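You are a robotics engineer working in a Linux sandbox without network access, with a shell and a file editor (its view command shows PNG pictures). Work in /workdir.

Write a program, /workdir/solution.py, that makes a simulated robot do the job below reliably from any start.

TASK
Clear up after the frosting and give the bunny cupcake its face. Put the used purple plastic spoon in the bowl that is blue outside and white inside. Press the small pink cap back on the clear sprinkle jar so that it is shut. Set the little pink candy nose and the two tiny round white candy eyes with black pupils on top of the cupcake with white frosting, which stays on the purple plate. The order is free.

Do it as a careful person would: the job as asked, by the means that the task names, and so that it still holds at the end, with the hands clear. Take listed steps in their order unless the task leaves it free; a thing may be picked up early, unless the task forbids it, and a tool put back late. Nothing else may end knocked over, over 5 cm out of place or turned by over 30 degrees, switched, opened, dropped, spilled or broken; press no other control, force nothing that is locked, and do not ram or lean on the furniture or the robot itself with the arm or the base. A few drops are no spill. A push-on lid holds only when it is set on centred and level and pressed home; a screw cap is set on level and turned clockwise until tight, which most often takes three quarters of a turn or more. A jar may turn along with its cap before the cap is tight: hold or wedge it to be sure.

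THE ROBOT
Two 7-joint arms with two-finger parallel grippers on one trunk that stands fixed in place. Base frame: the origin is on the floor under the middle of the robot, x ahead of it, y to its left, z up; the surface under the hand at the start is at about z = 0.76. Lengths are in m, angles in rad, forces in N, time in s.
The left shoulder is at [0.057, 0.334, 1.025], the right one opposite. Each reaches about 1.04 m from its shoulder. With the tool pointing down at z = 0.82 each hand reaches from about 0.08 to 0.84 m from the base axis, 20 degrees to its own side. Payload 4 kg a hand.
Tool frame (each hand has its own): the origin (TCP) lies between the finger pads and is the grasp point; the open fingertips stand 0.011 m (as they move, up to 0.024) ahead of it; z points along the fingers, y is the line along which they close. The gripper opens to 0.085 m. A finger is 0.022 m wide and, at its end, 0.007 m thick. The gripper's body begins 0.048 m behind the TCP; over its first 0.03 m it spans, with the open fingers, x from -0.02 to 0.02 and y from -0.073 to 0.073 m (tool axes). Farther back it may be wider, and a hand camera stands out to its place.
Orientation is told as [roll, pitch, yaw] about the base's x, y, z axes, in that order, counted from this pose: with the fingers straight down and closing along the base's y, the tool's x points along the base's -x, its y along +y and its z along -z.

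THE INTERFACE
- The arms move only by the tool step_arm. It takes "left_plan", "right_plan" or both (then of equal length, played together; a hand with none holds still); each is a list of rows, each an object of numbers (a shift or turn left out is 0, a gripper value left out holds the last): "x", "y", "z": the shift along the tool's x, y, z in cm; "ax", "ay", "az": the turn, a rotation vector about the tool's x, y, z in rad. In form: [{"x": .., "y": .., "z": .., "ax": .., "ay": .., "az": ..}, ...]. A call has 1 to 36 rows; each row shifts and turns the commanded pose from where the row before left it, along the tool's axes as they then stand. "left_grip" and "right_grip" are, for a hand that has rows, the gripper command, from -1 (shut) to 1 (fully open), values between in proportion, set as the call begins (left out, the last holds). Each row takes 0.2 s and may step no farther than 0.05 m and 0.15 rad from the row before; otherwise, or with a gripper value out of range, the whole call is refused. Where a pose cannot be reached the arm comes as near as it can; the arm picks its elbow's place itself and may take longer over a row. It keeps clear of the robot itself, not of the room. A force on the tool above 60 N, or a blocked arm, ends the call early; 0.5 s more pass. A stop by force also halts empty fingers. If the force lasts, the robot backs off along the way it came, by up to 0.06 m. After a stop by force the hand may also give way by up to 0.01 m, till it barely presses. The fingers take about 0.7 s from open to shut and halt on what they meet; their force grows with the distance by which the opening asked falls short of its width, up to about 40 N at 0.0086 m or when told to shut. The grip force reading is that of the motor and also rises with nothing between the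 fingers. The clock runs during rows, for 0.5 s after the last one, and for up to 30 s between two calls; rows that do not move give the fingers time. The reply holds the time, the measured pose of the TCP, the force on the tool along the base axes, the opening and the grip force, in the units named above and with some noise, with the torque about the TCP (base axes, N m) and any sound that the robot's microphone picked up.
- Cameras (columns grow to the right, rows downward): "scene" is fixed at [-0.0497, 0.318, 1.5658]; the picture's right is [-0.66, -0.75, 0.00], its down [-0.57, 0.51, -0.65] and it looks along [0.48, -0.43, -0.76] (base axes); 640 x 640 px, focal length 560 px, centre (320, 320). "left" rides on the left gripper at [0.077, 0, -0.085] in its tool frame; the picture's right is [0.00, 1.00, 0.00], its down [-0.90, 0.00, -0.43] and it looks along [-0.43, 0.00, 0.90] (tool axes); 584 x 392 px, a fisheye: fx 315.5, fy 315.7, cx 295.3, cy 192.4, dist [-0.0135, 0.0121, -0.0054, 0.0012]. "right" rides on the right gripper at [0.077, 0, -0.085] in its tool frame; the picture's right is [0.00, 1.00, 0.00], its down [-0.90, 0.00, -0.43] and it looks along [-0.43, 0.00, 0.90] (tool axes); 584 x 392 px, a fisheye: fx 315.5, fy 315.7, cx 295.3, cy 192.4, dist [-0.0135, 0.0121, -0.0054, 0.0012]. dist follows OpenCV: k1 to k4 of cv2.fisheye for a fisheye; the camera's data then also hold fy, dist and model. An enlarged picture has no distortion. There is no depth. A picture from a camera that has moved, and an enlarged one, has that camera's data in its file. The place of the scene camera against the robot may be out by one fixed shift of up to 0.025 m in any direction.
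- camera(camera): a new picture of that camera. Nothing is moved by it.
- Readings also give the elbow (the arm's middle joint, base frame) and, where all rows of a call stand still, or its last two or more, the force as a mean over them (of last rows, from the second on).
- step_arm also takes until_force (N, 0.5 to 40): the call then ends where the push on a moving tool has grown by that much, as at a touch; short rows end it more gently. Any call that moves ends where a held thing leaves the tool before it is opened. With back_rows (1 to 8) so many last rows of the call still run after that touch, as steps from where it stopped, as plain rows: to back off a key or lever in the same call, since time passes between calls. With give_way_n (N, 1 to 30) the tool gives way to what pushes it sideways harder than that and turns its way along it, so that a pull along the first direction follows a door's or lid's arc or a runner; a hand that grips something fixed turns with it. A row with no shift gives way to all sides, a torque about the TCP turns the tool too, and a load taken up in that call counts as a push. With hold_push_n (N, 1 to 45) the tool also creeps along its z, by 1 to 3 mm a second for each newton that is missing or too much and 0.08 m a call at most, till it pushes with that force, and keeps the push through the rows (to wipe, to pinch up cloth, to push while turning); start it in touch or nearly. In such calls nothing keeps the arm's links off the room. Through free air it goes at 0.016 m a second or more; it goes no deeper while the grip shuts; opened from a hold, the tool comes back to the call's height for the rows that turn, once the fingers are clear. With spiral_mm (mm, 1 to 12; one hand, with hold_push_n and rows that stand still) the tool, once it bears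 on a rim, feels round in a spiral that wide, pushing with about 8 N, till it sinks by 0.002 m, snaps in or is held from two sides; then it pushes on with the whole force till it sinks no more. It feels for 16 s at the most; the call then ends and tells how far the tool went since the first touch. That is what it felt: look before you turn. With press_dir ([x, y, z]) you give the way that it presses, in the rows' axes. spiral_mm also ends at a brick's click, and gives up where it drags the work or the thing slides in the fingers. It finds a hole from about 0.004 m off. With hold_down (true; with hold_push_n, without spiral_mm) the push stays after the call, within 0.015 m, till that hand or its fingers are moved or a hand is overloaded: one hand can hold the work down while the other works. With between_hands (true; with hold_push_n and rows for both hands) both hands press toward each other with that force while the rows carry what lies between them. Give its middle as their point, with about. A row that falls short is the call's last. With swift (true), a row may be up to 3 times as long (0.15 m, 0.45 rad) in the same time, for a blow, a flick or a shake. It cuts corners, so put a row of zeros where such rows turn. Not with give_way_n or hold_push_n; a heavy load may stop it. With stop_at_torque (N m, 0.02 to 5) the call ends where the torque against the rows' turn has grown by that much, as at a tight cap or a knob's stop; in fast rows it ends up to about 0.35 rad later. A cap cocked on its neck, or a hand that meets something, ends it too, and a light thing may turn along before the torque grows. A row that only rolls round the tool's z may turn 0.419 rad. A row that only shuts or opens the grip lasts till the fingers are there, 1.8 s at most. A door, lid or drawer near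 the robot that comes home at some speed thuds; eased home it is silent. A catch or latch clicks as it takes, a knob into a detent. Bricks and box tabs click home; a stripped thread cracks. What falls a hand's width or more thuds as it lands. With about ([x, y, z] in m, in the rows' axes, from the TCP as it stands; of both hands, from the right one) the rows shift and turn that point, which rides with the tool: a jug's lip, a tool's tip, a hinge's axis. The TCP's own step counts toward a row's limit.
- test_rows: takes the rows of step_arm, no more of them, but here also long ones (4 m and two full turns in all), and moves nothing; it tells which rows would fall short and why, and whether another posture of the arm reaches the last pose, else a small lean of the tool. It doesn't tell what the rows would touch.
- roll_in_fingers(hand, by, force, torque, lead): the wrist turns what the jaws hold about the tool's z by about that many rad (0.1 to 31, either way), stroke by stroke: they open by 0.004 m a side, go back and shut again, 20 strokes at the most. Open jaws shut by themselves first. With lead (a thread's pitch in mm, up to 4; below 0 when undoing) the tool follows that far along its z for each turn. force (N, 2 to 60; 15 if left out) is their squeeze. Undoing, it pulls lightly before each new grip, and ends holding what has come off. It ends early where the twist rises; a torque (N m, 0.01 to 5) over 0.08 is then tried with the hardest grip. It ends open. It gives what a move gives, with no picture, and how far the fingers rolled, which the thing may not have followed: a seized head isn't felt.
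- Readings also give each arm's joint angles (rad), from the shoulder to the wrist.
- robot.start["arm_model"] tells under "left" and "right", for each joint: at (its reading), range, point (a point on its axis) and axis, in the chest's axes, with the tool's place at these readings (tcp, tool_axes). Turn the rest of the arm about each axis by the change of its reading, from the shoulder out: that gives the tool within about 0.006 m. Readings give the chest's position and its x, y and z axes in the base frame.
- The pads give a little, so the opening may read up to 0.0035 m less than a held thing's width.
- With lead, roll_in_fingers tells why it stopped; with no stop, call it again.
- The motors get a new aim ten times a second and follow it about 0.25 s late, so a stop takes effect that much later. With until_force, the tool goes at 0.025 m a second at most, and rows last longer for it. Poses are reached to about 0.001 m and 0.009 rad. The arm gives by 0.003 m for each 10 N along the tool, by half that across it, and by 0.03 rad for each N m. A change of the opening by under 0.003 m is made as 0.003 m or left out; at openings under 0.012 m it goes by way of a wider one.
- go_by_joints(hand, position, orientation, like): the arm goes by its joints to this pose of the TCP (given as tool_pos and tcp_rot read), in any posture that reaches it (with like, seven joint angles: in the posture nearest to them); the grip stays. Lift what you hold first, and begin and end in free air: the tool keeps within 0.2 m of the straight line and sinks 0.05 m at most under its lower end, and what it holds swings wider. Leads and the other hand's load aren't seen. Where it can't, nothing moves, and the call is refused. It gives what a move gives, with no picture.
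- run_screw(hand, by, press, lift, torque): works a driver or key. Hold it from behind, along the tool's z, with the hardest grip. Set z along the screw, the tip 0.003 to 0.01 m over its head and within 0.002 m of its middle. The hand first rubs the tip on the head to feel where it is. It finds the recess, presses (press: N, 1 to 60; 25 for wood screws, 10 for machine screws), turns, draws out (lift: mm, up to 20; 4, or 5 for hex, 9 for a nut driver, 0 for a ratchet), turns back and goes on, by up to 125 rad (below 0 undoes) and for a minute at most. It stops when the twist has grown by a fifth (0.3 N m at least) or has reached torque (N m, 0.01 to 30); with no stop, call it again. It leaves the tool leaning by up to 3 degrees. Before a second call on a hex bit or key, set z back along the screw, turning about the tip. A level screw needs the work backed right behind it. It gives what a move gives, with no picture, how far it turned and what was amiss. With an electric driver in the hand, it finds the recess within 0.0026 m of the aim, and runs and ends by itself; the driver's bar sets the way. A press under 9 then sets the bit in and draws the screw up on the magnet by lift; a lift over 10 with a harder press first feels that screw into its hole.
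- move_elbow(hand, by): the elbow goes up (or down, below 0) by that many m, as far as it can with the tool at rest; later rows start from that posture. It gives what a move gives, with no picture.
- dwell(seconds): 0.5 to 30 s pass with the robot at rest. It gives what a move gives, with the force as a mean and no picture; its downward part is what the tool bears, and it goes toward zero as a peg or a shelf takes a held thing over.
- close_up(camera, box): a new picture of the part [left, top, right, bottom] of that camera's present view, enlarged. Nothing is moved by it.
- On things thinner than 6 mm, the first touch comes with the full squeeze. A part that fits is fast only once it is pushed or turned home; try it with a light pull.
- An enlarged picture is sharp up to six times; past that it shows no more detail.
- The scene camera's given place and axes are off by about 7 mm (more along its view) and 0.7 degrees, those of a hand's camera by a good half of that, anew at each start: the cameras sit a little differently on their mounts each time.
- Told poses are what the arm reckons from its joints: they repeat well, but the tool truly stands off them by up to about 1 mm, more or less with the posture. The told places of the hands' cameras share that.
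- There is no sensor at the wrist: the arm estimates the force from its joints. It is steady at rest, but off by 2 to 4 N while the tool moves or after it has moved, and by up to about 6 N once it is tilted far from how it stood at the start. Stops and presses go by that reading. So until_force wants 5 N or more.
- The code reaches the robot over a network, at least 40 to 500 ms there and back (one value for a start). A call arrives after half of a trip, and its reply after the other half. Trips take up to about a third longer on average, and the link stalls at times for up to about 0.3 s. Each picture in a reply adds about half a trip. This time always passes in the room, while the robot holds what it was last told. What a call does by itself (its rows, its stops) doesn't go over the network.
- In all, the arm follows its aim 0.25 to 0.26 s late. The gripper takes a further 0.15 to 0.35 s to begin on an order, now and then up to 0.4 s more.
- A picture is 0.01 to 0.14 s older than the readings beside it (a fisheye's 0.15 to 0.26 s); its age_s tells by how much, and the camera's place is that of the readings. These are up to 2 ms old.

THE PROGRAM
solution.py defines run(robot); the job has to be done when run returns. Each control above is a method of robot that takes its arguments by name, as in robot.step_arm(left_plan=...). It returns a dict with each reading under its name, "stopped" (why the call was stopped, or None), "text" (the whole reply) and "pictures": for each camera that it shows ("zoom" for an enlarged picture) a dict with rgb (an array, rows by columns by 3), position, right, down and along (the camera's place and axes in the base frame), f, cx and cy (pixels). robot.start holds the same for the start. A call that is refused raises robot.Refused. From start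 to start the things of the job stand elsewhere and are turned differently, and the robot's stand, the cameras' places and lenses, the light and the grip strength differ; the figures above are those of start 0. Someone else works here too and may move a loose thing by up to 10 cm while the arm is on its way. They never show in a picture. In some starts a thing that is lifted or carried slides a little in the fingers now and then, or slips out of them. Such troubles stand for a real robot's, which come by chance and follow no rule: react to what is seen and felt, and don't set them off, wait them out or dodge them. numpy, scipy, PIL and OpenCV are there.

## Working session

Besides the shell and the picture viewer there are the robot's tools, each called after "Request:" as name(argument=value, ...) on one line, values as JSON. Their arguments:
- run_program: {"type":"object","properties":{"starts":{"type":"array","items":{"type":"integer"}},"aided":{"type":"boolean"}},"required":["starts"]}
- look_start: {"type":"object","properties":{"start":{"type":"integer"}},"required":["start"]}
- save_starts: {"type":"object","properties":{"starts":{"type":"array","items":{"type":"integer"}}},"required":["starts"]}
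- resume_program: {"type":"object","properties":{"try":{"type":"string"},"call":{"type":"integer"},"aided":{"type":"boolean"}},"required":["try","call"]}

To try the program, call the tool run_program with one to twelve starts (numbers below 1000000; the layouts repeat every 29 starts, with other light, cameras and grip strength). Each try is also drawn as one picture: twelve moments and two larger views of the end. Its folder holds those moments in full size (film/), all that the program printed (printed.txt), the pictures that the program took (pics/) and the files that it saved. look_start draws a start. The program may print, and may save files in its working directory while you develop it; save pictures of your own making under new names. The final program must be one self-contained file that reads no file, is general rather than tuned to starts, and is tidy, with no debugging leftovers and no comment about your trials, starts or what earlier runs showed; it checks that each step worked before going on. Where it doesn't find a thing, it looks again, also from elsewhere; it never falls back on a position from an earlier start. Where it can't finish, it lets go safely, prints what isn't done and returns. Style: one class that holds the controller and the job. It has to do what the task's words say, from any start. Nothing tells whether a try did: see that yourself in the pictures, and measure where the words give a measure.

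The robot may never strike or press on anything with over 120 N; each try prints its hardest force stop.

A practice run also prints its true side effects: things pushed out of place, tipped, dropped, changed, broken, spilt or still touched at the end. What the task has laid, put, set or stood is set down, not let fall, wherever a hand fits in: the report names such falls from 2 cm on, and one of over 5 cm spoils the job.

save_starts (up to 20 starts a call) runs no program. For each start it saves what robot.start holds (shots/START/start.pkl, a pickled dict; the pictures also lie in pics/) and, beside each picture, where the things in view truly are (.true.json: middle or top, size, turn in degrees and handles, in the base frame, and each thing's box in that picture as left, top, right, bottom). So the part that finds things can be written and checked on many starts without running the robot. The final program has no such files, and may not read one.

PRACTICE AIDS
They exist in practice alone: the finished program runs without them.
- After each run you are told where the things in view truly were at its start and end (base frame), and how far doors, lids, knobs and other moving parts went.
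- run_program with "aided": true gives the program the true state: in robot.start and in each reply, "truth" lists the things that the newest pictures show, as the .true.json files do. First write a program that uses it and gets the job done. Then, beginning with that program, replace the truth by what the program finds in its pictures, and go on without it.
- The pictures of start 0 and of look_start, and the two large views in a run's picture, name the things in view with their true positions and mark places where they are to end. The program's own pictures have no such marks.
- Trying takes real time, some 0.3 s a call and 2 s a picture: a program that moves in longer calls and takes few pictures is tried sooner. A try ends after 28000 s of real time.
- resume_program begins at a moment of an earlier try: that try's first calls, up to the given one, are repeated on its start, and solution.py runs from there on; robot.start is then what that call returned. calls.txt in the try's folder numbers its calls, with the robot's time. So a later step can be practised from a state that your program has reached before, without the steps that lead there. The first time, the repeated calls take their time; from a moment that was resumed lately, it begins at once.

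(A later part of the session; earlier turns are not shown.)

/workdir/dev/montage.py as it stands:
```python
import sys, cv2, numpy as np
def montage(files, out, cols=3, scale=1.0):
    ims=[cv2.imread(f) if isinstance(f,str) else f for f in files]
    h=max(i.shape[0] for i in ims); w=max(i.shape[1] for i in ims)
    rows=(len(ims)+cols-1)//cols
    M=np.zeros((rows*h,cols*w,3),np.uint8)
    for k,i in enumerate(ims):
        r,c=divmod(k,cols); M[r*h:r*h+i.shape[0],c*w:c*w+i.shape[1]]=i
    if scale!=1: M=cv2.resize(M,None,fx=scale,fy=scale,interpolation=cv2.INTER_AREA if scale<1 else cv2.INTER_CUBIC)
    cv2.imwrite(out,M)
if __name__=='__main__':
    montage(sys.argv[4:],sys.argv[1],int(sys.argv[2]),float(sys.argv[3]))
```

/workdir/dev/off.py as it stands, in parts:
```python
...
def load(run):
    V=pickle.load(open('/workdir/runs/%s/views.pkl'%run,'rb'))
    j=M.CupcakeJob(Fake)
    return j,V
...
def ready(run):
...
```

```bash
cd /workdir; cat src/30_room.py src/40_look.py; cat dev/off.py dev/t_map.py
```

```text
    # ---------------------------------------------------------------- room for the hand

    def carve(self, view):
        """Counts for each cell over the table how many views show it, and how many look through it."""
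        points = self.grid(AREA, 0.005, TABLE) + LEVELS[:-1, None, None, None] * UP
        pixels = self.pixels(view, points)
        seen = self.sample(view["clear"], pixels) > 250
        through = self.sample(view["table"], pixels) > 0.5
        through |= (self.sample(view["plate"], pixels) > 0.5) & (points[..., 2] > TABLE + 0.019)
        self.votes += np.array([seen, seen & through])

    def relief(self, margins, without=()):
        """Height maps of what stands on the table, widened by each margin; without is a list of (place, radius)."""
        seen, through = self.votes
        solid = ndimage.binary_opening((seen >= 2) & (through <= seen // 5), np.ones((1, 3, 3)))
        labels = ndimage.label(solid, np.ones((3, 3, 3)))[0]
        solid &= np.isin(labels, labels[:2]) | (seen >= 3)
        coarse = (solid * LEVELS[1:, None, None]).max(0).astype(np.float32)
        points = self.grid(AREA, 0.002, TABLE)
        height = cv2.resize(coarse, points.shape[1::-1], interpolation=cv2.INTER_NEAREST)

        def disc(place, radius):
            return np.hypot(points[..., 0] - place[0], points[..., 1] - place[1]) <= radius

        for place, radius in without:
            height[disc(place, radius)] = 0
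        things = [(kind, place, SIZE[kind][1]) for kind in ("jar", "bowl", "cupcake") for place in self.known[kind][:1]]
        things += [(kind, place, 0.008) for kind in ("nose", "eye", "cap") for place in self.known[kind][:2]]
        things += [(kind, place, SIZE["cupcake"][1] + 0.006) for kind in FACE for place in self.face[kind]]
        for kind, place, top in things:
            if all(self.apart(place, other) > 0.011 for other, _ in without[:1]) or kind in FACE and top > 0.01:
                mask = disc(place, SIZE[kind][0])
                height[mask] = np.maximum(height[mask], top)
        return [TABLE + cv2.dilate(height, self.ring(0, margin + 1e-6, 0.002)) for margin in margins]

    def body(self, width, sight=False):
        """Points on the underside of the hand and of its load, in the tool frame; with sight, the camera's line too."""
        parts = [self.load["shape"]] if self.load else []
        for index, (low, high) in enumerate(self.hand_boxes(width)):
            step = 0.003 if index < 4 else 0.007
            x, y = (np.linspace(low[k], high[k], int((high[k] - low[k]) / step) + 2) for k in (0, 1))
            parts.append(np.stack(np.meshgrid(x, y, high[2]), -1).reshape(-1, 3))
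        if sight:
            parts.append(np.linspace([0.012, 0, 0.004], [0.077, 0, -0.085], 20))
        return np.concatenate(parts)

    def lowest(self, pose, body, relief):
        """How low the TCP can come at a pose before the hand meets something."""
        points = body @ self.turn(*pose[3:]).T
        cells = np.round((points[:, :2] + pose[:2] - AREA[::2]) / 0.002).astype(int)
        cells = np.clip(cells, 0, np.array(relief.shape) - 1)
        return float((relief[cells[:, 0], cells[:, 1]] - points[:, 2]).max())

    def best_pose(self, hand, poses, width, without):
        """Of these poses, the one in reach that leaves the hand most room, leans least and is turned least."""
        reliefs = self.relief((0.002, 0.004, 0.008, 0.014, 0.022), without)
        body = self.body(width, sight=True)
        now = self.where(hand)[3]

        def cost(pose):
            least, most = self.yaws(hand, pose)
            if not least <= pose[3] <= most:
                return np.inf
            above = pose + [0, 0, 0.012, 0, 0]
            clash = [np.clip(self.lowest(pose, body, relief) - pose[2] - 0.001, 0, 0.02) for relief in reliefs]
            return (np.dot(np.sqrt(clash), [60, 30, 10, 3, 1]) + 3000 * self.apart(above, self.in_reach(hand, above))
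                    + 5 * abs(pose[4]) + 0.03 * abs(pose[3] - now) + 0.03 * abs(pose[3] - (least + most) / 2))

        return min(poses, key=cost)

    def stances(self, hand, place, leans=(0, 0.07, 0.13, 0.2, 0.28, -0.13, -0.28)):
        return [(yaw, lean) for yaw in np.linspace(*self.yaws(hand, place) + [0.05, -0.05], 45) for lean in leans]

    def tips(self, hand, width, lean, inset=0.011):
        """The point between the fingers, in the tool frame, at the height of their lowest corner.

        It lies inset from the lower side of fingers that lean."""
        along = -np.sign(lean) * (0.011 - inset)
        return np.array([along, self.middle[hand], self.reach(width) + np.tan(abs(lean)) * inset])

    # ---------------------------------------------------------------- looking

    def picture(self, hand, reply):
        view, = reply["pictures"].values()
        return self.prepare(dict(view, hand=hand, tool=self.pose(hand), width=self.width(hand)))

    def look(self, hand):
        return self.picture(hand, self.robot.camera(camera=hand))

    def zoom(self, hand, point, half):
        """An enlarged picture of what lies within half of a point."""
        lens = self.lens[hand]
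        (old, before), (place, turn) = lens["tool"], self.pose(hand)
        view = dict(lens, **{axis: turn @ before.T @ lens[axis] for axis in ("right", "down", "along")})
        view["position"] = place + turn @ before.T @ (lens["position"] - old)
        size = np.array(lens["rgb"].shape[1::-1])
        span = np.clip(half * lens["f"] / np.linalg.norm(point - view["position"]), 40, size[1] / 2 - 1)
        middle = np.clip(self.pixels(view, point), span, size - span - 1)
        box = [int(value) for value in (*(middle - span), *(middle + span))]
        return self.picture(hand, self.robot.close_up(camera=hand, box=box))

    def finger_middle(self, hand):
        """How far to the side of the TCP the camera sees the middle between its fingers' grey sides."""
        place, turn = self.pose(hand)
        view = self.zoom(hand, place + turn @ [0.011, 0, 0.005], 0.026)
        z, y = np.meshgrid(np.linspace(-0.008, 0.008, 30), np.arange(-0.024, 0.024, 0.0001), indexing="ij")
        grey = self.unroll(view, np.stack([0 * z + 0.011, y, z], -1) @ turn.T + place, "green")[0]
        grey = np.log(np.median(grey, 0) + 0.02)
        shifts = np.arange(-0.005, 0.005, 0.0001)
        score = 0
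        for side in (-1, 1):
            for edge, inward in ((0.0015, 1), (0.0065, -1)):
                for off in (0.0002, 0.0006):
                    light, dark = (np.interp(shifts + side * (view["width"] / 2 + edge + sign * inward * off), y[0], grey)
                                   for sign in (1, -1))
                    score += np.clip(light - dark, 0, 0.4)
        return float(shifts[np.argmax(ndimage.gaussian_filter1d(score, 2))])

    def survey(self):
        """Looks over the whole table with both hands and notes where things seem to be."""
        self.play({hand: self.rows(hand, [self.in_reach(hand, np.maximum(self.where(hand), [-9, -9, 1, -9, -9]))], 0.04)
                   for hand in HANDS}, 1)
        views = []
        for index in range(len(SURVEY["left"])):
            self.play({hand: self.rows(hand, [np.append(SURVEY[hand][index], 0)], 0.045) for hand in HANDS}, 3, 0.085)
            views += [self.look(hand) for hand in HANDS]
        if not self.middle:
            self.calibrate(views)
            self.play({hand: [] for hand in HANDS}, 6, 0.02)
            self.middle = {hand: self.finger_middle(hand) for hand in HANDS}
        self.votes = np.zeros((2, len(LEVELS) - 1) + self.grid(AREA, 0.005, TABLE).shape[:2], np.uint8)
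        for view in views:
            self.carve(view)
        self.known = {kind: self.spot(kind, views) for kind in SIZE}

    def fit_edges(self, view, layer, edges, starts, steps, spread, limit):
        """Fits a shape to where a layer falls off. edges(values) gives points on it and their outward ways."""
        def loss(values, spread):
            points, ways = edges(values)
            offsets = spread * np.array([[-0.15, -0.4, -1], [0.15, 0.4, 1]])
            level, seen = self.unroll(view, points + offsets[..., None, None] * ways, layer)
            return -(np.clip((level[0] - level[1]) / limit, -0.3, 1) * seen.all(0)).mean()

        best = min(starts, key=lambda values: loss(values, spread))
        for scale in (1, 0.25):
            simplex = best + np.vstack([0 * best, scale * np.diag(steps)])
            best = minimize(loss, best, args=(scale * spread,), method="Nelder-Mead",
                            options={"initial_simplex": simplex, "xatol": 2e-5, "fatol": 1e-4}).x
        return best, -loss(best, spread / 2)

    def measure_jar(self, view, guess, span):
        """The jar's axis, from the two edges of its label."""
        camera = self.eye_of(view)[0]

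        def edges(centre):
            angles = np.arctan2(camera[1] - centre[1], camera[0] - centre[0]) + np.linspace(-1.05, 1.05, 25)
            arc = np.column_stack([centre + SIZE["jar"][0] * np.column_stack([np.cos(angles), np.sin(angles)]), 0 * angles])
            return (np.vstack([arc + (TABLE + z) * UP for z in LABEL]), np.repeat([-UP, UP], len(arc), 0))

        starts = self.grid(self.around(guess, span), 0.002, 0)[..., :2].reshape(-1, 2)
        centre, fit = self.fit_edges(view, "light", edges, starts, [0.001, 0.001], 0.008, 0.4)
        self.fit = fit
        return np.append(centre, TABLE + SIZE["jar"][1]) if fit > 0.45 else None

    def measure_cap(self, view, guess, loose=False):
        """The cap's middle and, if its height and level are in doubt (loose), its tilt about the closing line."""
        camera, hinge = self.eye_of(view)[0], view["tool"][1][:, 1]
        angles = np.linspace(0, 2 * PI, 72, endpoint=False)
        circle = np.column_stack([np.cos(angles), np.sin(angles), 0 * angles])
        known = np.append(guess, 0)

        def edges(values):
            *centre, tilt = np.append(values, known[len(values):])
            turn = Rotation.from_rotvec(hinge * tilt).as_matrix()
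            ways = circle @ turn.T
            near = ((camera - centre - SIZE["cap"][0] * ways) * ways).sum(1) > 0
            return centre + SIZE["cap"][0] * ways + np.where(near, -0.005, 0.004)[:, None] * turn[:, 2], ways

        starts = self.grid(self.around(guess, 0.014), 0.002, 0)[..., :2].reshape(-1, 2)
        best, fit = self.fit_edges(view, "pink", edges, starts, [0.001, 0.001], 0.003, 1)
        if loose:
            best, fit = self.fit_edges(view, "pink", edges, [np.append(best, known[2:])],
                                       [0.001, 0.001, 0.003, 0.06], 0.003, 1)
        self.fit = fit
        best = np.append(best, known[len(best):])
        return (best[:3], best[3]) if fit > 0.55 else (None, 0)

    def candies(self, view, kind, middle, span):
        """Candies of a kind that lie within span of a point at the height of their middles, the nearest first.

        "eye" is an eye with its pupil up, "blank" one that shows only white."""
        step = 0.0003
        lift = {"eye": 0.0016, "blank": 0.0005, "nose": 0.0005}[kind]
        points = self.grid(self.around(middle, span + 0.012), step, middle[2] + lift)
        (pale, _), (salmon, _) = (self.unroll(view, points, layer) for layer in ("pale", "salmon"))

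        def rank(radius, share):
            angles = np.linspace(0, 2 * PI, 16, endpoint=False)
            moves = np.round(radius / step * np.column_stack([np.cos(angles), np.sin(angles)])).astype(int)
            return np.quantile([np.roll(pale, move, (0, 1)) for move in moves], share, axis=0)

        if kind == "eye":
            pupil, white = self.ring_mean(pale, 0, 0.0017, step), rank(0.0029, 0.25)
            score = np.minimum((white - pupil) / (white + 0.12) / 0.55, 1.5) * (pupil < 0.55 * white)
        elif kind == "blank":
            white, ground = rank(0.0035, 0.15), rank(0.0058, 0.75)
            score = (white - ground) / (white + 0.12) / 0.5 * (1 - self.ring_mean(salmon, 0, 0.003, step))
        else:
            inside = self.ring_mean(salmon, 0, 0.005, step)
            paler = (rank(0.004, 0.3) - rank(0.008, 0.7)) / (rank(0.004, 0.3) + 0.12) / 0.4
            outside = np.minimum(self.ring_mean(salmon, 0.0075, 0.0095, step), 1 - np.clip(paler, 0, 1))
            score = inside - 2 * outside
        score = cv2.GaussianBlur(score.astype(np.float32), (0, 0), 1.5)
        score[np.linalg.norm((points - middle)[..., :2], axis=-1) > span] = 0
        found = []
        self.fit = [round(float(score.max()), 2)]
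        while score.max() > 0.55:
            near = np.linalg.norm(points - points.reshape(-1, 3)[np.argmax(score)], axis=-1) < 0.0075
            weight = np.maximum(score - 0.8 * score.max(), 0) * near
            found.append((points * weight[..., None]).sum((0, 1)) / weight.sum() - lift * UP)
            score[near] = 0
        return sorted(found, key=lambda place: self.apart(place, middle))

    def measure(self, hand, kind, guess, view=None):
        """The place of a thing that should be near guess, from a new close look; None if it isn't there."""
        if kind in FACE:
            middle = np.append(guess[:2], TABLE + SIZE[kind][1] / 2)
            view = self.zoom(hand, middle, 0.024)
            found = self.candies(view, kind, middle, 0.012)
            if kind == "eye":
                self.overturned = not found
                found = found or self.candies(view, "blank", middle, 0.012)
        elif kind == "jar":
            found = [self.measure_jar(self.zoom(hand, np.append(guess[:2], TABLE + 0.07), 0.06), guess, 0.028)]
        elif kind == "cap":
            middle = np.append(guess[:2], TABLE + 0.005)
            found = self.measure_cap(self.zoom(hand, middle, 0.05), middle)[:1]
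        else:
            found = self.spot(kind, [view or self.look(hand)], self.around(guess, SIZE[kind][0] + 0.06))
            found = [place for place in found if self.apart(place, guess) < 0.03]
        return found[0] if found else None

    def peer(self, hand, kind, guess, swing=0.0):
        """Brings the hand's camera over a place and takes a picture."""
        ahead, height = {"jar": (-0.015, 0.195), "bowl": (0.09, 0.17), "cupcake": (0.065, 0.11)}.get(kind, (0.04, 0.16))
        least, most = self.yaws(hand, guess)
        now = self.where(hand)
        yaw = np.clip(now[3], least + 0.3, most - 0.3)
        yaw += swing if yaw < (least + most) / 2 else -swing
        if self.apart(guess, self.shoulder(hand)) > 0.64:
            yaw = (least + most) / 2 + swing / 3
        point = np.append(guess[:2], TABLE + height)
        goal = self.holding(point - ahead * self.turn(yaw)[:, 0], yaw, now[4] if self.load else 0, np.zeros(3))
        self.travel(hand, goal, None if self.load else 0.085 if kind in ("jar", "cap") else 0.02)
        view = self.look(hand)
        self.carve(view)
        return view

    def find(self, kind, hand=None, partner=None):
        """Looks for a thing where it was seen, round about, from another side, and at last all over the table.

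        Returns the hand that is over it, and its place."""
        for swing in (0, 1.8, None, 0, 1.8):
            if swing is None:
                if self.load:
                    break
                self.survey()
                continue
            guesses, tried = list(self.known[kind]), []
            while guesses and len(tried) < 5:
                guess = guesses.pop(0)
                looker = hand or self.hand_for(guess, *self.known[partner][:1] if partner else ())
                view = self.peer(looker, kind, guess, swing)
                place = self.measure(looker, kind, guess, view)
                tried.append(guess)
                if place is not None:
                    self.known[kind] = [place] + [other for other in self.known[kind]
                                                  if min(self.apart(other, old) for old in tried + [place]) > 0.011]
                    return looker, place
                guesses = [other for other in self.spot(kind, [view], self.around(guess, SIZE[kind][0] + 0.15))[:2] + guesses
                           if min(self.apart(other, old) for old in tried) > 0.011]
        raise RuntimeError("the %s was not found" % kind)
import sys,pickle,glob,time,importlib.util,numpy as np,cv2
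sys.path.insert(0,'/workdir/dev')
from montage import montage
def load_code():
    src=''.join(open(f).read() for f in sorted(glob.glob('/workdir/src/[0-8]*.py')))
    open('/workdir/tmp/job.py','w').write(src)
    spec=importlib.util.spec_from_file_location('job','/workdir/tmp/job.py'); m=importlib.util.module_from_spec(spec); spec.loader.exec_module(m); return m
M=load_code()
class Fake: 
    start=pickle.load(open('/workdir/shots/0/start.pkl','rb'))
RUNS=['005_start29','005_start3','005_start12']+['011_start%d'%i for i in (31,4,34,35,7,11,42,44)]
def load(run):
    V=pickle.load(open('/workdir/runs/%s/views.pkl'%run,'rb'))
    j=M.CupcakeJob(Fake)
    return j,V
def truth(V,name):
    out=[]
    for v in V:
        for t in v.get('truth') or []:
            if t['name']==name and all(np.linalg.norm(np.array(t['centre'])-o['centre'])>0.004 for o in out): out.append(t)
    return out
def ready(run):
    j,V=load(run); j.mount=pickle.load(open('/workdir/tmp/cal.pkl','rb'))[run]
    S=[v for v in V if v['tag']=='survey' or (run.startswith('005') and 'dist' in v and v['hand']!='scene')]
    for v in S:
        v['clear']=j.clear_mask(v)
        if hasattr(j,'prepare'): j.prepare(v)
    j.views=S
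    return j,S,V
from off import *
ims=[]
for run in sys.argv[1:]:
    j,S,V=ready(run); t=time.time()
    j.votes=np.zeros((2,len(M.LEVELS)-1)+j.grid(M.AREA,0.005,0).shape[:2],np.uint8)
    for v in S: j.carve(v)
    t1=time.time(); r,=j.relief([0.0]); print(t1-t,time.time()-t1)
    P=j.grid(M.AREA,0.002,0.76); A=np.zeros(P.shape,np.float32);W=np.zeros(P.shape[:2]+(1,))
    for v in S:
        c,ok=j.unroll(v,P); w=(ok/np.linalg.norm(P-j.eye_of(v)[0],axis=-1)**8)[...,None]; A+=c*w; W+=w
    ims+=[(A/np.maximum(W,1e-9)).astype(np.uint8)[::-1,::-1,::-1],cv2.applyColorMap(np.clip((r-0.76)/0.19*255,0,255).astype(np.uint8),cv2.COLORMAP_TURBO)[::-1,::-1]]
montage(ims,'/workdir/tmp/m1.png',2,1.1)
```

```bash
cd /workdir; cat solution.py; cat dev/aided1.py dev/montage.py dev/showviews.py; ls runs/012_start29 runs/011_start31; cat start0/pics/000_scene.true.json 2>/dev/null | head -c 3000; ls start0/pics shots/0 shots/0/pics
```

```text
import numpy as np, pickle, time, cv2
from scipy.spatial.transform import Rotation as Rot
R0=np.diag([-1.,1.,-1.])
def rot(rpy): return Rot.from_euler('xyz',rpy).as_matrix()@R0
def grip_of(w): return float(np.clip(w/0.0425-1,-1,1))
class P:
    def __init__(s,robot):
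        s.r=robot; s.last=robot.start; s.views=[]; s.truth={}; s.n=0
        s.logf=open('log.txt','w')
        s.note(robot.start)
    def note(s,rep):
        tr=rep.get('truth')
        if tr is not None: s.rawtruth=tr
    def rec(s,tag,rep,h=None):
        s.n+=1
        if 'left_tool_pos' in rep: s.last=rep
        s.note(rep)
        if h:
            extra=[l for l in rep['text'].split('\n') if not l.startswith(('left','right','chest','time_s','truth'))]
            s.log(s.n,tag,h,'t',rep['time_s'],'p',rep[h+'_tool_pos'],'r',rep[h+'_tcp_rot'],'F',rep[h+'_force'],'w',rep[h+'_width'],'g',rep[h+'_grasp_force'],extra,rep['stopped'] or '')
        return rep
    def log(s,*a): print(*a,file=s.logf,flush=True)
    def heading(s,h):
        p,R=s.pose(h); fore=p-0.31*R[:,2]-np.array(s.last[h+'_elbow'])
        guess=np.arctan2(fore[1],fore[0])+np.pi+(-1 if h=='left' else 1)*s.last[h+'_joint angles'][6]
        yaw=np.arctan2(-R[0,1],R[1,1])
        return yaw+2*np.pi*np.round((guess-yaw)/(2*np.pi))
    def pose(s,h): return np.array(s.last[h+'_tool_pos']),rot(s.last[h+'_tcp_rot'])
    def rows(s,h,p,yaw,pitch,n=None,step=0.045):
        p0,Ra=s.pose(h)
        y0=s.heading(h)
        if yaw is None: yaw=y0
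        tilt0=Rot.from_matrix(Ra@rot([0,0,y0]).T).as_rotvec()
        tilt1=Rot.from_matrix(rot([0,pitch,yaw])@rot([0,0,yaw]).T).as_rotvec()
        d=np.array(p)-p0
        need=int(max(1,np.ceil(np.linalg.norm(d)/step),np.ceil((abs(yaw-y0)+np.linalg.norm(tilt1-tilt0))/0.14)))
        if n is None: return need
        rows=[];R=Ra
        for i in range(1,n+1):
            a=i/n
            Rn=Rot.from_rotvec(tilt0*(1-a)+tilt1*a).as_matrix()@rot([0,0,y0+(yaw-y0)*a])
            t=R.T@d/n*100; rv=Rot.from_matrix(R.T@Rn).as_rotvec(); R=Rn
            rows.append({k:float(v) for k,v in zip(('x','y','z','ax','ay','az'),(*t,*rv))})
        return rows
    def multi(s,goals,tag='multi',step=0.045,grip=None,still=0,**kw):
        n=max(s.rows(h,*g,step=step) for h,g in goals.items())
        plans={h:s.rows(h,*g,n=n)+[{'x':0}]*still for h,g in goals.items()}
        for i in range(0,n+still,36):
            a={h+'_plan':r[i:i+36] for h,r in plans.items()}
            if grip is not None:
                for h in goals: a[h+'_grip']=grip_of(grip)
            rep=s.rec(tag,s.r.step_arm(**a,**kw),list(goals)[0])
            if rep['stopped']: break
        return rep
    def move(s,h,p,yaw=None,pitch=0,tag='move',**kw):
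        return s.multi({h:(p,yaw,pitch)},tag=tag,**kw)
    def fine(s,h,p,yaw=None,pitch=0,**kw):
        s.move(h,p,yaw,pitch,**kw)
        if np.linalg.norm(s.pose(h)[0]-p)>0.0005: s.move(h,p,yaw,pitch,tag='fine')
    def grip(s,h,w,n=4):
        return s.rec('grip %.4f'%w,s.r.step_arm(**{h+'_plan':[{'x':0}]*n,h+'_grip':grip_of(w)}),h)
    def look(s,h,tag='',box=None):
        rep=s.r.camera(camera=h) if box is None else s.r.close_up(camera=h,box=[int(b) for b in box])
        s.rec(tag,rep)
        v=dict(list(rep['pictures'].values())[0]); v['hand']=h; v['tag']=tag; v['truth']=rep.get('truth')
        if h!='scene': v['tool']=s.pose(h); v['width']=s.last[h+'_width']
        s.views.append(v); return v
    def save(s): pickle.dump(s.views,open('views.pkl','wb'))
def tip(w): return float(np.interp(w,[0,0.021,0.04,0.054,0.07,0.085],[0.0239,0.0243,0.0228,0.0203,0.0165,0.0114]))
def things(s,name): return [t for t in s.rawtruth if t['name']==name]
def near(s,name,p): 
    c=things(s,name)
    return min(c,key=lambda t:np.linalg.norm(np.array(t['centre'][:2])-p[:2])) if c else None
def show(s,tag,*names):
    for n in names:
        for t in things(s,n): s.log('   TRUTH',tag,{k:v for k,v in t.items() if k not in('box','corners')})
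def down(s,h,z,f=5,step=0.001,tag='touch',**kw):
    p,_=s.pose(h); n=int(np.ceil((p[2]-z)/step))
    R=s.pose(h)[1]; d=R.T@np.array([0,0,-step*100])
    for i in range(0,n,36):
        rep=s.rec(tag,s.r.step_arm(**{h+'_plan':[dict(x=float(d[0]),y=float(d[1]),z=float(d[2]))]*min(36,n-i)},until_force=f,**kw),h)
        if rep['stopped']: return True
    return False
def up(s,h,dz,step=0.02,tag='up'):
    R=s.pose(h)[1]; n=int(np.ceil(abs(dz)/step)); d=R.T@np.array([0,0,dz/n*100])
    return s.rec(tag,s.r.step_arm(**{h+'_plan':[dict(x=float(d[0]),y=float(d[1]),z=float(d[2]))]*n}),h)
def run(robot):
    s=P(robot); q=np.pi/2; h='left'
    s.multi({'left':((0.5,0.2,1.0),2*q,0),'right':((0.45,-0.4,1.03),2*q,0)})
    def do(tag,rows,**k): return s.rec(tag,robot.step_arm(left_plan=rows,**k),h)
    do('still',[{'x':0}]); do('still',[{'x':0}]*3); s.rec('dwell',robot.dwell(seconds=1),h)
    for rows in ([{'x':4}]*3,[{'x':-4}]*3,[{'y':4,'z':-1}]*3,[{'y':-4,'z':1}]*3,[{'z':-3}]*2,[{'z':3}]*2,[{'az':0.14}]*5,[{'az':-0.14}]*5):
        do('MOVE %s'%rows[0],rows); do('still',[{'x':0}]); do('still',[{'x':0}]*3)
    for rows in ([{'x':0.03}],[{'x':0.03}],[{'x':-0.03}],[{'x':-0.03}],[{'y':0.05}],[{'y':-0.05}],[{'y':-0.1}],[{'y':0.1}],[{'x':0.1}],[{'x':-0.1}],[{'z':0.1}]*10,[{'z':-0.1}]*10,[{'z':0.3}]*10,[{'z':-0.3}]*10):
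        do('SMALL %s x%d'%(rows[0],len(rows)),rows)
    s.log(robot.test_rows(left_plan=[{'x':10}]))
    s.log(robot.test_rows(left_plan=[{'x':40}]))
    s.log(do('far',[{'x':4}]*10)['text'])
def tip(w): return float(np.interp(w,[0,0.021,0.04,0.054,0.07,0.085],[0.0239,0.0243,0.0228,0.0203,0.0165,0.0114]))
def things(s,name): return [t for t in s.rawtruth if t['name']==name]
def near(s,name,p): 
    c=things(s,name)
    return min(c,key=lambda t:np.linalg.norm(np.array(t['centre'][:2])-p[:2])) if c else None
def show(s,tag,*names):
    for n in names:
        for t in things(s,n): s.log('   TRUTH',tag,{k:v for k,v in t.items() if k not in('box','corners')})
def down(s,h,z,f=5,step=0.001,tag='touch',**kw):
    p,_=s.pose(h); n=int(np.ceil((p[2]-z)/step))
    R=s.pose(h)[1]; d=R.T@np.array([0,0,-step*100])
    for i in range(0,n,36):
        rep=s.rec(tag,s.r.step_arm(**{h+'_plan':[dict(x=float(d[0]),y=float(d[1]),z=float(d[2]))]*min(36,n-i)},until_force=f,**kw),h)
        if rep['stopped']: return True
    return False
def up(s,h,dz,step=0.02,tag='up'):
    R=s.pose(h)[1]; n=int(np.ceil(abs(dz)/step)); d=R.T@np.array([0,0,dz/n*100])
    return s.rec(tag,s.r.step_arm(**{h+'_plan':[dict(x=float(d[0]),y=float(d[1]),z=float(d[2]))]*n}),h)
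def run(robot):
    s=P(robot); q=np.pi/2
    s.multi({'left':((0.5,0.2,1.03),2*q,0),'right':((0.45,-0.35,1.03),2*q,0)})
    T=list(robot.start['truth'])
    s.look('left'); T+=s.rawtruth; s.look('right'); T+=s.rawtruth
    s.rawtruth=T
    cap=np.array(things(s,'jar cap')[0]['centre']); jar=np.array(things(s,'sprinkle jar')[0]['centre'])
    cake=np.array(things(s,'frosted cupcake')[0]['centre']); bowl=np.array(things(s,'cereal bowl')[0]['centre'])
    spoon=min(things(s,'plastic spoon'),key=lambda t:t['centre'][1])
    cand=[('candy nose',np.array(things(s,'candy nose')[0]['centre']))]
    for t in things(s,'candy eye'):
        if all(np.linalg.norm(c-t['centre'])>0.005 for _,c in cand): cand.append(('candy eye',np.array(t['centre'])))
    h='left'
    Y=np.arctan2(*(jar-cap)[[1,0]])%np.pi
    if Y<0.7: Y+=np.pi
    if np.linalg.norm((jar-cap)[:2])<0.13: Y=np.arctan2(*(jar-cap)[[1,0]])%(2*np.pi)
    s.move(h,(cap[0],cap[1],0.92),Y,grip=0.068)
    s.look(h,'cap'); show(s,'pre','jar cap'); cap=np.array(things(s,'jar cap')[0]['centre'])
    s.fine(h,(cap[0],cap[1],0.76+tip(0.068)+0.008),Y)
    s.look(h,'cap')
    down(s,h,0.77); z0=s.pose(h)[0][2]
    up(s,h,tip(0.054)-tip(0.068)+0.001)
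    s.grip(h,0.050,5); s.look(h,'cap held'); show(s,'held','jar cap')
    s.move(h,(cap[0],cap[1],0.92),Y); s.look(h,'cap lifted'); show(s,'lifted','jar cap')
    s.fine(h,(jar[0],jar[1],0.91),Y); s.look(h,'over jar'); s.look(h,'over jar',box=[175,130,415,370]); show(s,'over','jar cap','sprinkle jar')
    c=np.array(things(s,'jar cap')[0]['centre']); jar=np.array(things(s,'sprinkle jar')[0]['centre']); p=s.pose(h)[0]
    s.fine(h,(p[0]+jar[0]-c[0],p[1]+jar[1]-c[1],0.89),Y)
    down(s,h,0.865,f=6); s.look(h,'on jar'); show(s,'on','jar cap','sprinkle jar')
    down(s,h,0.865,f=25); s.look(h,'on jar'); show(s,'pressed','jar cap','sprinkle jar')
    s.grip(h,0.068); up(s,h,0.03); s.grip(h,0.02,5);s.look(h,'on jar'); show(s,'let go','jar cap','sprinkle jar')
    down(s,h,0.88,f=6); down(s,h,0.86,f=40); up(s,h,0.03)
    s.look(h,'on jar');s.look(h,'on jar',box=[175,100,415,340]); show(s,'pressed 2','jar cap','sprinkle jar')
    s.move(h,(*s.pose(h)[0][:2],0.96))
    goals=[(0.022,0),(0.006,-0.016),(0.006,0.016)]
    for (name,c),g in zip(cand,goals):
        Y=2*q
        s.move(h,(c[0],c[1],0.93),Y,grip=0.024)
        s.look(h,name); t=near(s,name,c); c=np.array(t['centre']); s.log(t)
        if 'nose' in name: Y=2*q+((np.radians(t['yaw'])+q)%(2*q)-q)
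        s.fine(h,(c[0],c[1],0.79),Y)
        down(s,h,0.775); s.look(h,name+' open',box=[235,180,355,300])
        s.grip(h,0.006,5); s.look(h,name+' shut',box=[235,180,355,300]); show(s,'held',name)
        s.move(h,(c[0],c[1],0.91),Y); s.look(h,name+' up',box=[235,180,355,300]); show(s,'up',name)
        s.move(h,(cake[0]+g[0],cake[1]+g[1],0.91),2*q)
        s.fine(h,(cake[0]+g[0],cake[1]+g[1],0.812+0.0243+0.002),2*q,step=0.02); s.look(h,name+' over',box=[195,140,395,340]); show(s,'over',name,'frosted cupcake')
        s.grip(h,0.016,5); show(s,'rel',name); up(s,h,0.05);  s.look(h,name+' after',box=[195,100,395,300]); show(s,'after',name,'frosted cupcake')
        s.move(h,(*s.pose(h)[0][:2],0.93))
    s.move(h,(0.45,0.35,1.03))
    h='right'
    c=np.array(spoon['centre']); a=np.radians(spoon['yaw']); az=np.arctan2(c[1]+0.33,c[0]-0.06)
    Y=az+q+(a-az-q)%np.pi; head=np.cos(Y-a)
    s.move(h,(c[0],c[1],0.93),Y,grip=0.035); s.look(h,'spoon'); show(s,'pre','plastic spoon')
    s.fine(h,(c[0],c[1],0.79),Y); down(s,h,0.775); up(s,h,0.001); s.grip(h,0.003,5); s.look(h,'spoon'); show(s,'held','plastic spoon')
    s.move(h,(c[0],c[1],0.92),Y); s.look(h,'spoon'); show(s,'up','plastic spoon')
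    d=np.array([np.cos(a),np.sin(a),0]); pitch=0.42*np.sign(head)
    R=rot([0,pitch,Y]); grasp=np.array([bowl[0],bowl[1],0.88])-0.018*d
    s.move(h,grasp-0.02*R[:,2],Y,pitch); s.look(h,'spoon'); show(s,'over','plastic spoon')
    s.move(h,grasp-0.02*R[:,2]-[0,0,0.045],Y,pitch)
    down(s,h,0.805,step=0.002); s.look(h,'spoon'); show(s,'down','plastic spoon','cereal bowl')
    s.grip(h,0.03,5); up(s,h,0.1); s.look(h,'spoon'); show(s,'after','plastic spoon','cereal bowl')
    s.save()
import sys, cv2, numpy as np
def montage(files, out, cols=3, scale=1.0):
    ims=[cv2.imread(f) if isinstance(f,str) else f for f in files]
    h=max(i.shape[0] for i in ims); w=max(i.shape[1] for i in ims)
    rows=(len(ims)+cols-1)//cols
    M=np.zeros((rows*h,cols*w,3),np.uint8)
    for k,i in enumerate(ims):
        r,c=divmod(k,cols); M[r*h:r*h+i.shape[0],c*w:c*w+i.shape[1]]=i
    if scale!=1: M=cv2.resize(M,None,fx=scale,fy=scale,interpolation=cv2.INTER_AREA if scale<1 else cv2.INTER_CUBIC)
    cv2.imwrite(out,M)
if __name__=='__main__':
    montage(sys.argv[4:],sys.argv[1],int(sys.argv[2]),float(sys.argv[3]))
import sys,pickle,cv2,numpy as np
sys.path.insert(0,'/workdir/dev')
from montage import montage
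V=pickle.load(open(sys.argv[1]+'/views.pkl','rb'))
idx=eval(sys.argv[2]) if len(sys.argv)>2 else range(len(V))
montage([V[i]['rgb'][...,::-1].copy() for i in idx],'/workdir/tmp/m1.png',int(sys.argv[3]) if len(sys.argv)>3 else 3,float(sys.argv[4]) if len(sys.argv)>4 else 1)
runs/011_start31:
calls.txt
film
film.png
log.txt
pics
printed.txt
solution.py
views.pkl

runs/012_start29:
calls.txt
film
film.png
log.txt
pics
printed.txt
solution.py
shots/0:
pics
start.pkl

shots/0/pics:
000_left.json
000_left.png
000_left.true.json
000_right.json
000_right.png
000_right.true.json
000_scene.json
000_scene.png
000_scene.true.json

start0/pics:
000_left.json
000_left.png
000_right.json
000_right.png
000_scene.json
000_scene.png
```

View /workdir/start0/pics/000_scene.png

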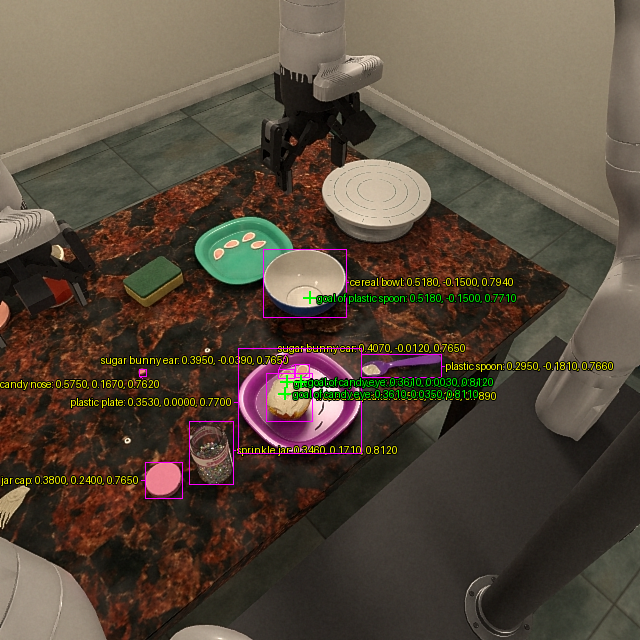

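```bash
cd /workdir; python3 - <<'E'
import json,glob,numpy as np
d=json.load(open('shots/0/pics/000_scene.true.json'))
print(type(d)); 
T=d if isinstance(d,list) else d.get('things',d)
for t in T: print({k:v for k,v in t.items() if k not in('box','corners')})
E
ls shots; cat runs/011_start31/printed.txt | head -50
```

```text
<class 'dict'>
{'name': 'plastic spoon', 'centre': [0.295, -0.181, 0.766], 'size': [0.145, 0.032, 0.012], 'yaw': 63.0, 'tilt': 0, 'foot_top_z': [0.76, 0.772]}
{'name': 'cereal bowl', 'centre': [0.518, -0.15, 0.794], 'size': [0.15, 0.148, 0.068], 'yaw': 90.0, 'tilt': 0, 'foot_top_z': [0.76, 0.828]}
{'name': 'sprinkle jar', 'centre': [0.346, 0.171, 0.812], 'size': [0.052, 0.052, 0.104], 'yaw': -173.0, 'tilt': 0, 'foot_top_z': [0.76, 0.864]}
{'name': 'candy nose', 'centre': [0.575, 0.167, 0.762], 'size': [0.012, 0.012, 0.005], 'yaw': 112.0, 'tilt': 0, 'foot_top_z': [0.76, 0.765]}
{'name': 'frosted cupcake', 'centre': [0.355, 0.019, 0.789], 'top_z': 0.811}
{'name': 'golden syrup bottle flip lid', 'centre': [0.57, 0.5, 0.931], 'handles': [[0.59, 0.507, 0.928]], 'moves': 'turns', 'axis': [0.34, -0.94, 0.0], 'pivot': [0.552, 0.494, 0.927], 'now': -0.0, 'shut_open': [0.0, 150.0]}
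{'name': 'jar cap', 'centre': [0.38, 0.24, 0.765], 'size': [0.054, 0.054, 0.01], 'yaw': 90.0, 'tilt': 0, 'foot_top_z': [0.76, 0.77]}
{'name': 'golden syrup bottle', 'centre': [0.57, 0.5, 0.843], 'size': [0.072, 0.046, 0.166], 'yaw': 110.0, 'tilt': 0, 'foot_top_z': [0.76, 0.926]}
{'name': 'sugar bunny ear', 'centre': [0.395, -0.039, 0.765], 'size': [0.035, 0.022, 0.004], 'yaw': 114.0, 'tilt': 0, 'foot_top_z': [0.763, 0.767]}
{'name': 'sugar bunny ear', 'centre': [0.407, -0.012, 0.765], 'size': [0.035, 0.022, 0.004], 'yaw': 98.0, 'tilt': 0, 'foot_top_z': [0.763, 0.767]}
{'name': 'liquorice whisker', 'centre': [0.331, -0.043, 0.764], 'size': [0.025, 0.005, 0.003], 'yaw': 150.0, 'tilt': 0, 'foot_top_z': [0.763, 0.766]}
{'name': 'plastic plate', 'centre': [0.353, 0.0, 0.77], 'size': [0.184, 0.184, 0.019], 'yaw': 93.0, 'tilt': 0, 'foot_top_z': [0.76, 0.779]}
{'name': 'plastic spoon', 'centre': [0.413, 0.475, 0.766], 'size': [0.145, 0.032, 0.012], 'yaw': -174.0, 'tilt': 0, 'foot_top_z': [0.76, 0.772]}
{'name': 'liquorice whisker', 'centre': [0.319, -0.018, 0.764], 'size': [0.025, 0.005, 0.003], 'yaw': 120.0, 'tilt': 0, 'foot_top_z': [0.763, 0.766]}
{'name': 'liquorice whisker', 'centre': [0.298, 0.006, 0.764], 'size': [0.019, 0.007, 0.003], 'yaw': 90.0, 'tilt': 0, 'foot_top_z': [0.763, 0.766]}
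{'name': 'ramekin', 'centre': [0.675, 0.445, 0.783], 'size': [0.09, 0.088, 0.046], 'yaw': 90.0, 'tilt': 0, 'foot_top_z': [0.76, 0.806]}
0
1
10
11
12
13
14
15
16
17
18
2
3
4
5
6
7
8
9
```

```bash
cd /workdir; python3 - <<'E'
import json,glob,numpy as np,collections
allT={}
names=collections.defaultdict(list)
for s in range(19):
    T=[]
    for f in glob.glob('shots/%d/pics/*.true.json'%s):
        d=json.load(open(f)); L=d['things']
        for t in L:
            if all(o['name']!=t['name'] or np.linalg.norm(np.array(o['centre'])-t['centre'])>0.004 for o in T): T.append(t)
    allT[s]=T
    for t in T: names[t['name']].append(t)
for n,L in names.items():
    c=np.array([t['centre'] for t in L]); print(n,len(L),L[0].get('size'),c.min(0),c.max(0))
task=['jar cap','sprinkle jar','candy nose','candy eye','frosted cupcake','cereal bowl']
for k in task+['plastic spoon']:
    best={}
    for s,T in allT.items():
        for a in T:
            if a['name']!=k: continue
            for b in T:
                if b is a: continue
                d=np.linalg.norm(np.array(a['centre'][:2])-b['centre'][:2])
                if d<best.get(b['name'],(9,))[0]: best[b['name']]=(round(float(d),3),s)
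    print(k,{n:v for n,v in best.items() if v[0]<0.17 and 'whisker' not in n and 'ear' not in n})
E
python3 dev/t_map.py 005_start3 011_start31 011_start42 011_start44
```

```text
plastic spoon 35 [0.145, 0.032, 0.012] [ 0.295 -0.588  0.766] [0.526 0.521 0.766]
cereal bowl 19 [0.15, 0.148, 0.068] [ 0.381 -0.329  0.794] [ 0.631 -0.124  0.794]
sprinkle jar 19 [0.052, 0.052, 0.104] [0.346 0.045 0.812] [0.766 0.398 0.812]
candy nose 19 [0.012, 0.012, 0.005] [ 0.374 -0.217  0.762] [0.724 0.208 0.762]
frosted cupcake 19 None [ 0.302 -0.16   0.789] [0.468 0.065 0.789]
golden syrup bottle flip lid 17 None [0.57  0.4   0.931] [0.67  0.5   0.931]
jar cap 18 [0.054, 0.054, 0.01] [0.38  0.14  0.765] [0.48  0.24  0.765]
golden syrup bottle 14 [0.072, 0.046, 0.166] [0.57  0.4   0.843] [0.67  0.5   0.843]
sugar bunny ear 42 [0.035, 0.022, 0.004] [ 0.342 -0.357  0.765] [0.698 0.034 0.765]
liquorice whisker 44 [0.025, 0.005, 0.003] [ 0.295 -0.222  0.764] [0.41  0.052 0.764]
plastic plate 21 [0.184, 0.184, 0.019] [ 0.35  -0.319  0.77 ] [0.695 0.046 0.77 ]
ramekin 3 [0.09, 0.088, 0.046] [0.675 0.395 0.783] [0.775 0.445 0.783]
candy eye 20 [0.009, 0.009, 0.004] [ 0.373 -0.196  0.762] [0.738 0.276 0.762]
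plain cupcake in a blue case 2 None [0.389 0.604 0.801] [0.44  0.655 0.801]
turntable platter 2 None [ 0.615 -0.53   0.823] [ 0.665 -0.43   0.823]
sponge 1 None [ 0.735 -0.049  0.776] [ 0.735 -0.049  0.776]
jar cap {'plastic spoon': (0.16, 6), 'sprinkle jar': (0.077, 0), 'candy nose': (0.084, 8), 'candy eye': (0.076, 5)}
sprinkle jar {'plastic spoon': (0.13, 2), 'candy nose': (0.066, 4), 'frosted cupcake': (0.136, 1), 'golden syrup bottle flip lid': (0.123, 8), 'jar cap': (0.077, 0), 'golden syrup bottle': (0.123, 8), 'plastic plate': (0.155, 1), 'candy eye': (0.075, 4)}
candy nose {'plastic spoon': (0.161, 2), 'sprinkle jar': (0.066, 4), 'frosted cupcake': (0.136, 6), 'jar cap': (0.084, 8), 'plastic plate': (0.119, 2), 'candy eye': (0.052, 4)}
candy eye {'cereal bowl': (0.128, 12), 'sprinkle jar': (0.075, 4), 'candy nose': (0.052, 4), 'frosted cupcake': (0.123, 18), 'candy eye': (0.026, 13), 'jar cap': (0.076, 5), 'plastic plate': (0.123, 18)}
frosted cupcake {'sprinkle jar': (0.136, 1), 'candy nose': (0.136, 6), 'plastic plate': (0.019, 0), 'candy eye': (0.123, 18)}
cereal bowl {'plastic spoon': (0.136, 1), 'candy eye': (0.128, 12)}
plastic spoon {'cereal bowl': (0.136, 1), 'sprinkle jar': (0.13, 2), 'candy nose': (0.161, 2), 'golden syrup bottle flip lid': (0.133, 4), 'jar cap': (0.16, 6), 'golden syrup bottle': (0.133, 4), 'plain cupcake in a blue case': (0.155, 7)}
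0.3230454921722412 0.017026901245117188
0.22377419471740723 0.014913797378540039
0.2314291000366211 0.01593804359436035
0.2254624366760254 0.014836549758911133
```

```bash
cd /workdir; cat > dev/t_tab.py <<'E'
from off import *
ims=[]
run=sys.argv[1]
j,S,V=ready(run)
for i in eval(sys.argv[2]):
    v=S[i]; a=v['rgb'][...,::-1].copy(); b=a.copy(); b[v['table']>0.5]=(255,0,0); b[v['clear']<250]//=3
    ims+=[a,b]
montage(ims,'/workdir/tmp/m1.png',2,1.2)
E
cd dev; python3 t_tab.py 011_start4 "[0,4,6]"
```

```text
(no output)
```

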